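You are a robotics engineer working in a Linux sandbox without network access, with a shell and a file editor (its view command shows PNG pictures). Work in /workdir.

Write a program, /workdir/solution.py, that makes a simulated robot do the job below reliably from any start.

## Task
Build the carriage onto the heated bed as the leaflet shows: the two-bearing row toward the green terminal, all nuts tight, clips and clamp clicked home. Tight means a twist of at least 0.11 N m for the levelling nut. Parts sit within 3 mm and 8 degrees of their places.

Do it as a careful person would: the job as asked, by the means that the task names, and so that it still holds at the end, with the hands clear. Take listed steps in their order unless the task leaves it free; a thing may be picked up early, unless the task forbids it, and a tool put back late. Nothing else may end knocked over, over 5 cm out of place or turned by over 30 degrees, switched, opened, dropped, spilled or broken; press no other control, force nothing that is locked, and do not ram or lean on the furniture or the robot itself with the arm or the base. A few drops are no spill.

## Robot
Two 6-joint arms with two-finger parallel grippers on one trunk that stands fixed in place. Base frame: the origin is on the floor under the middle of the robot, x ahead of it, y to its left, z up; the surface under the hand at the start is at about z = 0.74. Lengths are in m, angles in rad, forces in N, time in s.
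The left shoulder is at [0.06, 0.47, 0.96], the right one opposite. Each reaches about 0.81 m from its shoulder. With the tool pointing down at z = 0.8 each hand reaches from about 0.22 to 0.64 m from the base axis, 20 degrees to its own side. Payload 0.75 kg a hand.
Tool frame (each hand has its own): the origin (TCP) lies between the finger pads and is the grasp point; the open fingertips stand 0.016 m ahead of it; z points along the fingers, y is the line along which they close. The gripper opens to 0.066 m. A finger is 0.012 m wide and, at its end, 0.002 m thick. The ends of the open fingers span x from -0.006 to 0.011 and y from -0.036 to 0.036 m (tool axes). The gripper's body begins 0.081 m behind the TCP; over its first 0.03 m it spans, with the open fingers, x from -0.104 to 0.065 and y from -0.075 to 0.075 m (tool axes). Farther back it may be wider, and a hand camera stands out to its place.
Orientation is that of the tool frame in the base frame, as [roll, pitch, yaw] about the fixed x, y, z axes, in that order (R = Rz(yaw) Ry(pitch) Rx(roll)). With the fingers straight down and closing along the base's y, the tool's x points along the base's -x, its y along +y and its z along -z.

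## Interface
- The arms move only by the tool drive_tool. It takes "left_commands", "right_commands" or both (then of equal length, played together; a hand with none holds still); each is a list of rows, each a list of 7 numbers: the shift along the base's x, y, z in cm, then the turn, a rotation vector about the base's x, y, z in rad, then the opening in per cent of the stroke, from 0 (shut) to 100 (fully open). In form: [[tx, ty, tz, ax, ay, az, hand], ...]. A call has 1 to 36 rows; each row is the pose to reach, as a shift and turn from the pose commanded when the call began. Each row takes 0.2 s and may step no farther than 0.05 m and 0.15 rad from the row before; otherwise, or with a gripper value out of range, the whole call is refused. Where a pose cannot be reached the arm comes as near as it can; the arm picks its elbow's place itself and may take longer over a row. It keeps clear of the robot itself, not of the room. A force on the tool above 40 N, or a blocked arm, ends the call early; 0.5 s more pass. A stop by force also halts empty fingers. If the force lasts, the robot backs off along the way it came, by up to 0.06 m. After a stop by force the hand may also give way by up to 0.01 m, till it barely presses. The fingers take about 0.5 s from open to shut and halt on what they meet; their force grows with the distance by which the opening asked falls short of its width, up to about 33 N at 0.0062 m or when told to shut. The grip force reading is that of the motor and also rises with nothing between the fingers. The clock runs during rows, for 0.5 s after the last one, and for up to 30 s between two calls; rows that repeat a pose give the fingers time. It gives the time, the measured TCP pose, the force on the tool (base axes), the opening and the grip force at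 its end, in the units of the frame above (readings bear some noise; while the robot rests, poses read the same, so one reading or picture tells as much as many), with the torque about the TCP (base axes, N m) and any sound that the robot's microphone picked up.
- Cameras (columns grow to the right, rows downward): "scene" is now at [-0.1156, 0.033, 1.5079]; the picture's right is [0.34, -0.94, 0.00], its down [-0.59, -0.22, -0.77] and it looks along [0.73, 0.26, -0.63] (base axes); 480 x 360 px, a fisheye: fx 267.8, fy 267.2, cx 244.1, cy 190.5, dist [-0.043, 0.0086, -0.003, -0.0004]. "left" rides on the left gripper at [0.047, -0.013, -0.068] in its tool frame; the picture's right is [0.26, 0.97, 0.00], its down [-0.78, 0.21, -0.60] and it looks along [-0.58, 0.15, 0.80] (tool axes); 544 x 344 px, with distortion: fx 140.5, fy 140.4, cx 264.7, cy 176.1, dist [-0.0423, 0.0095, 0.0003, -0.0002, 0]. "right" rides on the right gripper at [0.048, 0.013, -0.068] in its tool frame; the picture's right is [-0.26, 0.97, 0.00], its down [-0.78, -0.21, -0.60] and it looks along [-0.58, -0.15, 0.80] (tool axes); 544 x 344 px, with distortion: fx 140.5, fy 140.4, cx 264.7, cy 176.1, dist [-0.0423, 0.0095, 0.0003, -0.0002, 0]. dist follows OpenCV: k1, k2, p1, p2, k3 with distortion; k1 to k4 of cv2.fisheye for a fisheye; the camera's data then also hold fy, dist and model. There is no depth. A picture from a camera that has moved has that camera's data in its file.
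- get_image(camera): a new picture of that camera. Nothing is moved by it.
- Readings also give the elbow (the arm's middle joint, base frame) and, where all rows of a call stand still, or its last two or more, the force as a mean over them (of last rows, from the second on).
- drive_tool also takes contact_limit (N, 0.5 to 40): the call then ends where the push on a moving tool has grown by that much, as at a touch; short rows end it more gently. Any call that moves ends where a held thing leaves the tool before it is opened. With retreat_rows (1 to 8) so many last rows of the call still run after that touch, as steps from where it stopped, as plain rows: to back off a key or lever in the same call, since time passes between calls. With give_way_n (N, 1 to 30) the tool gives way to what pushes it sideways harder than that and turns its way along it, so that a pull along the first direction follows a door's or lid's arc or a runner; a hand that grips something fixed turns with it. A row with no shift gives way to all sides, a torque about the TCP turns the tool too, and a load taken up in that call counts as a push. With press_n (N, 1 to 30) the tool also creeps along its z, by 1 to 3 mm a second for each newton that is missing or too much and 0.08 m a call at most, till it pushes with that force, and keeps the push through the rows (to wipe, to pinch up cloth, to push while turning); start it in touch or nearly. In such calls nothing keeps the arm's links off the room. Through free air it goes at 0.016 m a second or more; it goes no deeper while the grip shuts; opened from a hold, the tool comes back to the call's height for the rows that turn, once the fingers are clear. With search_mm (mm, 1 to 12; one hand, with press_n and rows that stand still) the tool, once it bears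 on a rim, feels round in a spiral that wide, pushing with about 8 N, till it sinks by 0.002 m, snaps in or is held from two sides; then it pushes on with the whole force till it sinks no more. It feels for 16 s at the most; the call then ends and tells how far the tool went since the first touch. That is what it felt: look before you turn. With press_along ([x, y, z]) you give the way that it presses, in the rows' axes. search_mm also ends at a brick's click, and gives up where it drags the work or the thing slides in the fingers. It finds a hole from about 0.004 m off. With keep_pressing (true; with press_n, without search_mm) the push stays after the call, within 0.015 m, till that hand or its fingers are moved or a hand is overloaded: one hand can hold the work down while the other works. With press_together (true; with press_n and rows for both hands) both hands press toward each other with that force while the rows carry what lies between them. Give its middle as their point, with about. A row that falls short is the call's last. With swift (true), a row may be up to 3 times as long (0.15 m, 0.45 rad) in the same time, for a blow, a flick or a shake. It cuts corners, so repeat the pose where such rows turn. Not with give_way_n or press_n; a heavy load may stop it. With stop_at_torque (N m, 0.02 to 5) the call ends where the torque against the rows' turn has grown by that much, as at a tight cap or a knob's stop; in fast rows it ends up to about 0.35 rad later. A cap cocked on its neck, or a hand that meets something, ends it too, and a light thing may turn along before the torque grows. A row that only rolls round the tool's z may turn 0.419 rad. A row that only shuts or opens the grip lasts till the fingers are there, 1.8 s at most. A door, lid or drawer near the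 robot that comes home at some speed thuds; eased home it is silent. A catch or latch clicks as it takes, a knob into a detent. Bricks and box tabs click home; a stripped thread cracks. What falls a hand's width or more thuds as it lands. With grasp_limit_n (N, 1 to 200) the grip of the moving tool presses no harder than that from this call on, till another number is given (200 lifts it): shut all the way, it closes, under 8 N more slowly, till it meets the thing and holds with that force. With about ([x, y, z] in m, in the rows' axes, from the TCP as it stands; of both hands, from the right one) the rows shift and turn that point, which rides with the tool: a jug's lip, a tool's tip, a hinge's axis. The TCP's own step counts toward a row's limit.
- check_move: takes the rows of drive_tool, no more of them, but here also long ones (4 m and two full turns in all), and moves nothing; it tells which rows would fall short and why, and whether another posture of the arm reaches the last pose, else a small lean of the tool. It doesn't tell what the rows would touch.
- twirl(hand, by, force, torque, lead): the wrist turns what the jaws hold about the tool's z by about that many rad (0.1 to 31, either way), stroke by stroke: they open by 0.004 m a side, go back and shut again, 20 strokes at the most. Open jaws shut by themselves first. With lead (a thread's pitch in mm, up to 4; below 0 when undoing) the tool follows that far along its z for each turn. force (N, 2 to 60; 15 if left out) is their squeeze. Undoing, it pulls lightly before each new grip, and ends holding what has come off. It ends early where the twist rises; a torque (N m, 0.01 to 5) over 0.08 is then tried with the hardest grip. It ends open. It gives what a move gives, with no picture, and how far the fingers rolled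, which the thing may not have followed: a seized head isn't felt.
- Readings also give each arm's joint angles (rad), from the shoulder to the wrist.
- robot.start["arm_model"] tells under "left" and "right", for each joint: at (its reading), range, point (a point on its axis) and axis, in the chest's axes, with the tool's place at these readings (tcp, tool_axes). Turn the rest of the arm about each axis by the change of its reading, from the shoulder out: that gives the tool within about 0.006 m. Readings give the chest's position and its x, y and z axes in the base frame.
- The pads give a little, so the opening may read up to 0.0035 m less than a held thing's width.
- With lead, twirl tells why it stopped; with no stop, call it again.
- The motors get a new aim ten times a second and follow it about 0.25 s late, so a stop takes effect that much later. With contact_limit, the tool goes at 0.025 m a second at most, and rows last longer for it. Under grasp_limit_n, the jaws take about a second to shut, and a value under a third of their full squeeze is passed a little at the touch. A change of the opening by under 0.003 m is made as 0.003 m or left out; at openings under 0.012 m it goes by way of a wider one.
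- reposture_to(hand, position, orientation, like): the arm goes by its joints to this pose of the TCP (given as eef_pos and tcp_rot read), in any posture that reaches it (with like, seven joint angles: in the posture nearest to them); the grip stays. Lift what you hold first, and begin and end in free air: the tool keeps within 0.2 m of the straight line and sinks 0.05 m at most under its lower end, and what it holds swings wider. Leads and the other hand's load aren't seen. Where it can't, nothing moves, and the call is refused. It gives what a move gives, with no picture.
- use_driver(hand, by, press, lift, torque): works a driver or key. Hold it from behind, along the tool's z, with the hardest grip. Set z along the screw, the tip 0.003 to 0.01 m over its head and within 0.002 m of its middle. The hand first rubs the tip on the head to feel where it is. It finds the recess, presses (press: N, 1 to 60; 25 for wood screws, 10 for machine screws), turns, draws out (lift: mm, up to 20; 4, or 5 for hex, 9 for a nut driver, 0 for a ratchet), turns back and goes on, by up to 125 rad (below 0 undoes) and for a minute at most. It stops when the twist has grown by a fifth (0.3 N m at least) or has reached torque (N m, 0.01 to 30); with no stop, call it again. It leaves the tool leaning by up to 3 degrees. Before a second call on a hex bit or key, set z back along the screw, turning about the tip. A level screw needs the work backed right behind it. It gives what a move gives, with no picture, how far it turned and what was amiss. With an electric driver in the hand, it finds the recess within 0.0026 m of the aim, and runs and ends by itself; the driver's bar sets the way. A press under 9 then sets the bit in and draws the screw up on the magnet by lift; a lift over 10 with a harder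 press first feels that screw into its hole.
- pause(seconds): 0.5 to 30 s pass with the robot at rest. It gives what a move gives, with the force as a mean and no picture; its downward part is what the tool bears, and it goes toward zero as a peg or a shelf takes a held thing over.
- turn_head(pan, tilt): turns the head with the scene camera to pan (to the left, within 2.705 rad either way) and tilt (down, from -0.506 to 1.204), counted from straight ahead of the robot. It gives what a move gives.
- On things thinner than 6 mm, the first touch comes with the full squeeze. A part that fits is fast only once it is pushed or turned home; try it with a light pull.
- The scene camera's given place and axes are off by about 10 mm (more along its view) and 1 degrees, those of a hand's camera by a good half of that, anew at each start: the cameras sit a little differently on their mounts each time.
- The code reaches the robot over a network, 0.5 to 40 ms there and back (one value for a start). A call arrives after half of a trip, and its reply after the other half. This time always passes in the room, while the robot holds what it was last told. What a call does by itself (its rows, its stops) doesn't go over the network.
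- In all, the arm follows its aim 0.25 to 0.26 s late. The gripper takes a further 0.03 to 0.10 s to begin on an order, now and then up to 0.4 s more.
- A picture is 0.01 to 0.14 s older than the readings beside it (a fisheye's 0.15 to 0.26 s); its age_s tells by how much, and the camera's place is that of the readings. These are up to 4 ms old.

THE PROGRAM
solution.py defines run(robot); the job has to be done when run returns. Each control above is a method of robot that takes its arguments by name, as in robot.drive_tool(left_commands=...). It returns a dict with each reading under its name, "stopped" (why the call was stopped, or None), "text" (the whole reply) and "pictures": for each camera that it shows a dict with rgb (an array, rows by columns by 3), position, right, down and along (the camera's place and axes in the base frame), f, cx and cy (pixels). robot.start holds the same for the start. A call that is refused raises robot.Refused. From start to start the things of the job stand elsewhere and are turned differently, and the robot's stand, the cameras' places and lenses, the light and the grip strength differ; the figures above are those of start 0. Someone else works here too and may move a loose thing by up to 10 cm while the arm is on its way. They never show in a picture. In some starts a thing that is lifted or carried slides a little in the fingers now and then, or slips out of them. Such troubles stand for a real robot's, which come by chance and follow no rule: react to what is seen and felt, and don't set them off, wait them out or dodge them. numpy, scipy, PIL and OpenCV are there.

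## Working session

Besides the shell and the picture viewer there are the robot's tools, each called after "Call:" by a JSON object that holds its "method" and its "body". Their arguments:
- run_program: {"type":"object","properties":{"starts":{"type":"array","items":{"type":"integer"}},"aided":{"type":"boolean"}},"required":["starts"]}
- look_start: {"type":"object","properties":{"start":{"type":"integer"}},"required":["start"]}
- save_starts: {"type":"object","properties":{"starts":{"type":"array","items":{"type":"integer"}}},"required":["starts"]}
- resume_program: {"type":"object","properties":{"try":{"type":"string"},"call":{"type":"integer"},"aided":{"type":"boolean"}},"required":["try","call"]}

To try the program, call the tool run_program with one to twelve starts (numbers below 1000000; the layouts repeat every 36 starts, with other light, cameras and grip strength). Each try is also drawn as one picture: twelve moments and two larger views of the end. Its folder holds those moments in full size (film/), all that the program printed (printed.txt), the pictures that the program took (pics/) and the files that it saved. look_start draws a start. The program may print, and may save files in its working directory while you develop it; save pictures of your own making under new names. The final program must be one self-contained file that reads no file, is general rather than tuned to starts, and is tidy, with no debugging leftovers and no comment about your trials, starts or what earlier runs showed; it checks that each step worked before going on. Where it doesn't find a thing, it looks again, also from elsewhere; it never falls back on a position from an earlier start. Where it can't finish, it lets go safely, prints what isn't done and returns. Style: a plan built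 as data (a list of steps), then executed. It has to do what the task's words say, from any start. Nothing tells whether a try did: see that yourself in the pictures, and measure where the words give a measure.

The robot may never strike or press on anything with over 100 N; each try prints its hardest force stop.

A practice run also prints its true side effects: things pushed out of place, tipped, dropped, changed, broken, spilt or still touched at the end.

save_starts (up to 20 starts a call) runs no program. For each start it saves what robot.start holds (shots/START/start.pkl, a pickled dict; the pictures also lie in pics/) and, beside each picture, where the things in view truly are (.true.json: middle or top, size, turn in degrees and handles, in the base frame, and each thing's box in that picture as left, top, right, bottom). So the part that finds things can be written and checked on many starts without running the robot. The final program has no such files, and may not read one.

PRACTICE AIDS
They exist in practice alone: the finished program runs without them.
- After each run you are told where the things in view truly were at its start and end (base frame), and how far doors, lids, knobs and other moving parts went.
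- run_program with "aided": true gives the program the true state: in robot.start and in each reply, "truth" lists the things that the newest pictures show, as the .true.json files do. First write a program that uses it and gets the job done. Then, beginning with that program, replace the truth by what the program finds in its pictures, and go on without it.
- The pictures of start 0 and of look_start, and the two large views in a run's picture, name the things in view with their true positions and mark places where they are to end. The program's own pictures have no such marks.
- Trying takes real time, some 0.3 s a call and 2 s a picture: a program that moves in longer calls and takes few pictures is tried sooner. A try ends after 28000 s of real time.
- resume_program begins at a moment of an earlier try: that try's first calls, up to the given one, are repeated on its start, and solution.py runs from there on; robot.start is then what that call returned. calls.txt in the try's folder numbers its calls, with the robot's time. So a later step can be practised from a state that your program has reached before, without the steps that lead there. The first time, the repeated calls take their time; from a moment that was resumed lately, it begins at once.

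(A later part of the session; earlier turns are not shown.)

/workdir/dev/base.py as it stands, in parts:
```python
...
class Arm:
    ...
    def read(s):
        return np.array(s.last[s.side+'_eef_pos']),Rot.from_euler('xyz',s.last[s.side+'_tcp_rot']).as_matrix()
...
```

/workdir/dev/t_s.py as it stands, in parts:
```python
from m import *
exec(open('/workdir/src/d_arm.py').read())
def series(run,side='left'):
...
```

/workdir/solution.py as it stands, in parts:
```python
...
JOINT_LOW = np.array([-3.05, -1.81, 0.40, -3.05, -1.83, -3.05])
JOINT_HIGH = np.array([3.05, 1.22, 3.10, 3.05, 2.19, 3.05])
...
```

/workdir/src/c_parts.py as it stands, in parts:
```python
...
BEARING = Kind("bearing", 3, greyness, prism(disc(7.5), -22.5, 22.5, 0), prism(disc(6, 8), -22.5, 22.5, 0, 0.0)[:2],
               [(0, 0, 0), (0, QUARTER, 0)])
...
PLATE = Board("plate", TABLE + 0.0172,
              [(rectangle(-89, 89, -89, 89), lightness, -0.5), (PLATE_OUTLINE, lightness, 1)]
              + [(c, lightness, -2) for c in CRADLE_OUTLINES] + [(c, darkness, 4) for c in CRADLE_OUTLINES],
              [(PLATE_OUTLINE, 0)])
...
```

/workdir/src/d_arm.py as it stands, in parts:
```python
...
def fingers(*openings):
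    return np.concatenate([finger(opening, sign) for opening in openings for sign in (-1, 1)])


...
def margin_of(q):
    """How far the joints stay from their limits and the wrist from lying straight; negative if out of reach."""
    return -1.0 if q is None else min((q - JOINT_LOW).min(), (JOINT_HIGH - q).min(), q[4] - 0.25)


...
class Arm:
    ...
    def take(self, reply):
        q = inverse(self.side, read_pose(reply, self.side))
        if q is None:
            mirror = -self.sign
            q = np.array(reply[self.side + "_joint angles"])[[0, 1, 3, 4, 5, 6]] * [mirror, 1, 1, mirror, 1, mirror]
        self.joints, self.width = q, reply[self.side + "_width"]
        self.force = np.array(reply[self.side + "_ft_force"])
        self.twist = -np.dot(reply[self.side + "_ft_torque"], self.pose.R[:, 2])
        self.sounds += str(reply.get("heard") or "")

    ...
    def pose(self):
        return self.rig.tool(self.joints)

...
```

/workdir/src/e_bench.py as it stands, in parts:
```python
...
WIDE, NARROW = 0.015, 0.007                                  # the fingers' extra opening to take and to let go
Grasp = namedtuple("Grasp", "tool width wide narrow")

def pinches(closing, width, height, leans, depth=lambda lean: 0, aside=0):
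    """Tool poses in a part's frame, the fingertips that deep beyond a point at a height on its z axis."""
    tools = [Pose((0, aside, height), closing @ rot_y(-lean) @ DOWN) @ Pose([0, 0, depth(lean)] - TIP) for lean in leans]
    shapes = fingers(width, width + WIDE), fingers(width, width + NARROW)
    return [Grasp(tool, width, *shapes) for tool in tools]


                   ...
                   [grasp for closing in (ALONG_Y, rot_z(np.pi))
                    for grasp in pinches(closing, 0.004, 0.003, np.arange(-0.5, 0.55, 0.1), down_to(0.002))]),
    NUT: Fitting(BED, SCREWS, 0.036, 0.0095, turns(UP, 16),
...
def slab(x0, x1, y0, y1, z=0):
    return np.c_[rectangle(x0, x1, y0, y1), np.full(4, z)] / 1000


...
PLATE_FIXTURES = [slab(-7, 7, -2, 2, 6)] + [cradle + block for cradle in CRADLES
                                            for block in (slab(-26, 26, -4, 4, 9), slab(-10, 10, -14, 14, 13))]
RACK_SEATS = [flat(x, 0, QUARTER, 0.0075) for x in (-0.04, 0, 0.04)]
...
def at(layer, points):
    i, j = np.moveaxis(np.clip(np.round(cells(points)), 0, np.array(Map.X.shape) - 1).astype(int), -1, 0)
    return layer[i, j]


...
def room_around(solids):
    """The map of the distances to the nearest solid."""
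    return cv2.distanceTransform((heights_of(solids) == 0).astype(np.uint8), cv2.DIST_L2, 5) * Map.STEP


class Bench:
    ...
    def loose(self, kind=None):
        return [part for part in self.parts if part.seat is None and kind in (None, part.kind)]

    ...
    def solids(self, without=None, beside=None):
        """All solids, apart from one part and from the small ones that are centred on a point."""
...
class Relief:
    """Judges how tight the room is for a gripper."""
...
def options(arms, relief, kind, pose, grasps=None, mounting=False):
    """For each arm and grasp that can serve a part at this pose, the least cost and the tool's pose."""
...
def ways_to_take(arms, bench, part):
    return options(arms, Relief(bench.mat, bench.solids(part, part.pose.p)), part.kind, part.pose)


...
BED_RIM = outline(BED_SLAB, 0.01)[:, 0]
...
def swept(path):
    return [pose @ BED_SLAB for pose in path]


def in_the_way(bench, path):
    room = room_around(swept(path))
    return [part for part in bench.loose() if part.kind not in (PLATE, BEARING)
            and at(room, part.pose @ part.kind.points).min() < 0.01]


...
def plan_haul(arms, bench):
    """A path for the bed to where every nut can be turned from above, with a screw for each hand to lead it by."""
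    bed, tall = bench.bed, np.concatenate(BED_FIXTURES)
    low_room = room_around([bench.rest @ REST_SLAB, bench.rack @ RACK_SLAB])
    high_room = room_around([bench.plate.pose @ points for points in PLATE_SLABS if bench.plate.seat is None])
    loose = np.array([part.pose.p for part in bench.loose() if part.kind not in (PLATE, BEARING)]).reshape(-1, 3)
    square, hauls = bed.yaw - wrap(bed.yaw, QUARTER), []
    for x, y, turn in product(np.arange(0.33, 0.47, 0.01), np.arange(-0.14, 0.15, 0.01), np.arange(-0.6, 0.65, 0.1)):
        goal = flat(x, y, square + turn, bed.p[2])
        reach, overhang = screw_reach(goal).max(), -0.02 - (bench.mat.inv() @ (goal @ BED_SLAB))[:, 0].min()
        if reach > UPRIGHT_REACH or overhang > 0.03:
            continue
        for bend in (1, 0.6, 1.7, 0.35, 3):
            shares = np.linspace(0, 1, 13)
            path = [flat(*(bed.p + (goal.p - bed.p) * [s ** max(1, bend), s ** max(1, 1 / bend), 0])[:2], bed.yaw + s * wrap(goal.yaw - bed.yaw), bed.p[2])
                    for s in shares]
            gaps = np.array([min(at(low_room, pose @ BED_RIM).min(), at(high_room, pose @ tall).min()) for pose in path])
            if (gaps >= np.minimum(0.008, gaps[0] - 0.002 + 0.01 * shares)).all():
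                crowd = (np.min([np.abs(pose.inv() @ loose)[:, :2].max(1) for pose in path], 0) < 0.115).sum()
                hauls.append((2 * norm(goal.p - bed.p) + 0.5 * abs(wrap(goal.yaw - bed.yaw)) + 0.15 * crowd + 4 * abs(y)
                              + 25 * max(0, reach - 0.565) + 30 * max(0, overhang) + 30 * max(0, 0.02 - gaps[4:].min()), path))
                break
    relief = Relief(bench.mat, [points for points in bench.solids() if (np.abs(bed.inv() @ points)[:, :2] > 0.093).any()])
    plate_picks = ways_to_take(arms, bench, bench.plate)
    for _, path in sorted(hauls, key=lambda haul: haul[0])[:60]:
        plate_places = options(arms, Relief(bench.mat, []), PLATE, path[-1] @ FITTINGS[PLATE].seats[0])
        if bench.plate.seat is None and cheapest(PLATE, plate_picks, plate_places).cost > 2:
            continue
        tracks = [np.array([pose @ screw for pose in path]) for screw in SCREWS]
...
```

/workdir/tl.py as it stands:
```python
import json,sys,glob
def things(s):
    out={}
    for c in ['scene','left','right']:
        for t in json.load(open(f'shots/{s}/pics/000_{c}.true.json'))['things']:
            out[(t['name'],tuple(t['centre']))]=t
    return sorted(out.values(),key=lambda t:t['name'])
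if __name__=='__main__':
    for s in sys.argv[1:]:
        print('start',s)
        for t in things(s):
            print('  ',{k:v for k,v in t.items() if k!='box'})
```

```bash
cd /workdir; python3 - <<'E'
p='src/d_arm.py';s=open(p).read()
s=s.replace('''    return -1.0 if q is None else min((q - JOINT_LOW).min(), (JOINT_HIGH - q).min(), q[4] - 0.25)''','''    if q is None:
        return -1.0
    return min((np.minimum(q - JOINT_LOW, JOINT_HIGH - q) * [1, 2.5, 1, 1, 1, 1]).min(), q[4] - 0.25)''')
open(p,'w').write(s)
p='src/e_bench.py';s=open(p).read()
s=s.replace("for block in (slab(-26, 26, -4, 4, 9), slab(-10, 10, -14, 14, 13))]","for block in (slab(-26, 26, -4, 4, 9), slab(-10, 10, -14, 14, 9), slab(-10, 10, -10, 10, 13))]")
s=s.replace("np.arange(-0.5, 0.55, 0.1)","np.arange(-0.6, 0.65, 0.1)")
s=s.replace('''    shapes = fingers(width, width + WIDE), fingers(width, width + NARROW)
    return [Grasp(tool, width, *shapes) for tool in tools]''','''    opening = width + min(WIDE, 0.009 + width / 2)
    shapes = fingers(width, opening), fingers(width, width + NARROW)
    return [Grasp(tool, width, opening, *shapes) for tool in tools]''').replace('"tool width wide narrow"','"tool width opening wide narrow"')
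s=s.replace('''    return options(arms, Relief(bench.mat, bench.solids(part, part.pose.p)), part.kind, part.pose)''','''    return options(arms, Relief(bench.mat, bench.solids(None, part.pose.p)), part.kind, part.pose)''')
s=s.replace('''    room = room_around(swept(path))
    return [part for part in bench.loose() if part.kind not in (PLATE, BEARING)
            and at(room, part.pose @ part.kind.points).min() < 0.01]''','''    room = np.minimum(room_around(swept(path)), room_around(swept(path[-1:])) - 0.008)
    return [part for part in bench.loose() if part.kind not in (PLATE, BEARING)
            and at(room, part.pose @ part.kind.points).min() < 0.01]''')
s=s.replace('''    high_room =''','''    hand_room = room_around([bench.rack @ slab(-40, 40, -20, 20)])
    high_room =''')
s=s.replace('''+ 30 * max(0, overhang) + 30 * max(0, 0.02 - gaps[4:].min()), path))''','''+ 20 * max(0, overhang) + 30 * max(0, 0.02 - gaps[4:].min())
                              + 80 * max(0, 0.03 - at(hand_room, goal @ BED_RIM).min()), path))''').replace("overhang > 0.03","overhang > 0.045")
open(p,'w').write(s)
E
(python3 dev/t_plan.py $(seq 0 17) > /tmp/p1.txt 2>&1 &) ; python3 dev/t_plan.py $(seq 18 35) > /tmp/p2.txt 2>&1; sleep 30; cat /tmp/p1.txt /tmp/p2.txt | sed 's/ c0.[01]//g; s/ \.//g; s/|spac //; s/|nut |/|/; s/|clip.*TROUBLE/ TROUBLE/; s/|clip.*//'
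```

```text
0 bed->0.37,-0.01,d1 r0.559 5s |plat l0.4(-0.2,-0.2) |bear 
1 bed->0.34,0.10,d-1 r0.562 7s |plat l0.4(-0.2,-0.2) |bear 
2 bed->0.37,0.00,d-1 r0.562 5s |plat l0.4(-0.2,-0.2) |bear 
3 bed->0.39,0.00,d0 r0.566 3s c0.2 |plat l0.4(-0.3,-0.3) |bear 
4 bed->0.35,0.05,d0 r0.576 6s |plat l0.4(-0.1,-0.1) |bear 
5 bed->0.38,0.01,d2 r0.566 4s |plat l0.4(-0.1,-0.1) |bear 
6 bed->0.37,-0.12,d-0 r0.564 6s |plat l1.4(-0.5,-0.5) |bear 
7 bed->0.38,0.04,d-13 r0.560 5s |plat l0.4(-0.2,-0.2) |nut r1.4(-0.7,-0.7) |bear *r1.7(0.0,0.0) 
8 bed->0.38,-0.02,d7 r0.563 7s |plat l0.4(-0.1,-0.1) |bear 
9 bed->0.33,0.06,d-3 r0.562 7s |plat l0.4(-0.2,-0.2) |bear 
10 bed->0.38,0.01,d2 r0.561 5s |plat l0.4(-0.1,-0.1) |bear 
11 bed->0.39,0.00,d-2 r0.566 5s |plat l0.4(-0.2,-0.2) |bear 
12 bed->0.39,-0.01,d5 r0.569 8s |plat l0.4(-0.2,-0.2) |bear 
13 bed->0.40,0.02,d2 r0.587 1s c0.2 |plat l0.4(-0.2,-0.2) |nut r1.3(0.7,0.7) |bear 
14 bed->0.39,0.00,d-8 r0.566 4s |plat l0.4(-0.2,-0.2) |bear 
15 bed->0.39,0.00,d-1 r0.566 6s |plat l0.4(-0.0,-0.0) |bear 
16 bed->0.38,0.01,d-6 r0.561 5s |plat l0.4(-0.1,-0.1) |bear 
17 bed->0.37,-0.01,d2 r0.559 5s |plat l0.5(-0.3,-0.3) |bear 
18 bed->0.39,0.00,d1 r0.566 6s |plat l0.4(-0.2,-0.2) |bear 
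19 bed->0.34,0.04,d0 r0.562 6s |plat l0.4(-0.2,-0.2) |bear 
20 bed->0.35,-0.06,d-1 r0.565 6s |plat l0.5(-0.3,-0.3) |bear 
21 bed->0.36,-0.01,d-1 r0.552 6s |plat l0.4(-0.2,-0.2) |nut r1.6(-0.7,-0.7) |bear 
22 bed->0.39,0.01,d-5 r0.569 4s |plat l0.4(-0.1,-0.1) |bear 
23 bed->0.39,0.03,d-13 r0.568 6s |plat l0.4(-0.2,-0.2) |bear 
24 bed->0.41,0.02,d8 r0.584 1s |plat l0.5(-0.2,-0.2) |bear 
25 bed->0.37,0.00,d23 r0.562 5s |plat l0.4(-0.2,-0.2) |bear 
26 bed->0.39,0.00,d0 r0.566 7s |plat l0.4(-0.2,-0.2) |bear 
27 bed->0.36,-0.02,d-8 r0.570 6s |plat l0.4(-0.2,-0.2) |bear 
28 bed->0.39,0.00,d-3 r0.566 6s |plat l0.4(-0.2,-0.2) |bear 
29 bed->0.39,0.00,d-1 r0.566 6s |plat l0.4(-0.2,-0.2) |bear 
30 bed->0.39,0.00,d2 r0.566 7s |plat l0.4(-0.0,-0.0) |bear  TROUBLE loop 28s
31 bed->0.37,0.01,d3 r0.559 5s |plat l0.4(-0.2,-0.2) |bear 
32 bed->0.38,0.02,d-1 r0.564 7s |plat l0.4(-0.2,-0.2) |bear 
33 bed->0.38,0.00,d11 r0.569 4s |plat l0.4(-0.1,-0.1) |bear 
34 bed->0.37,0.01,d0 r0.559 5s |plat l0.4(-0.1,-0.1) |bear 
35 bed->0.39,0.00,d-1 r0.566 4s |plat l0.4(-0.2,-0.2) |bear 
```

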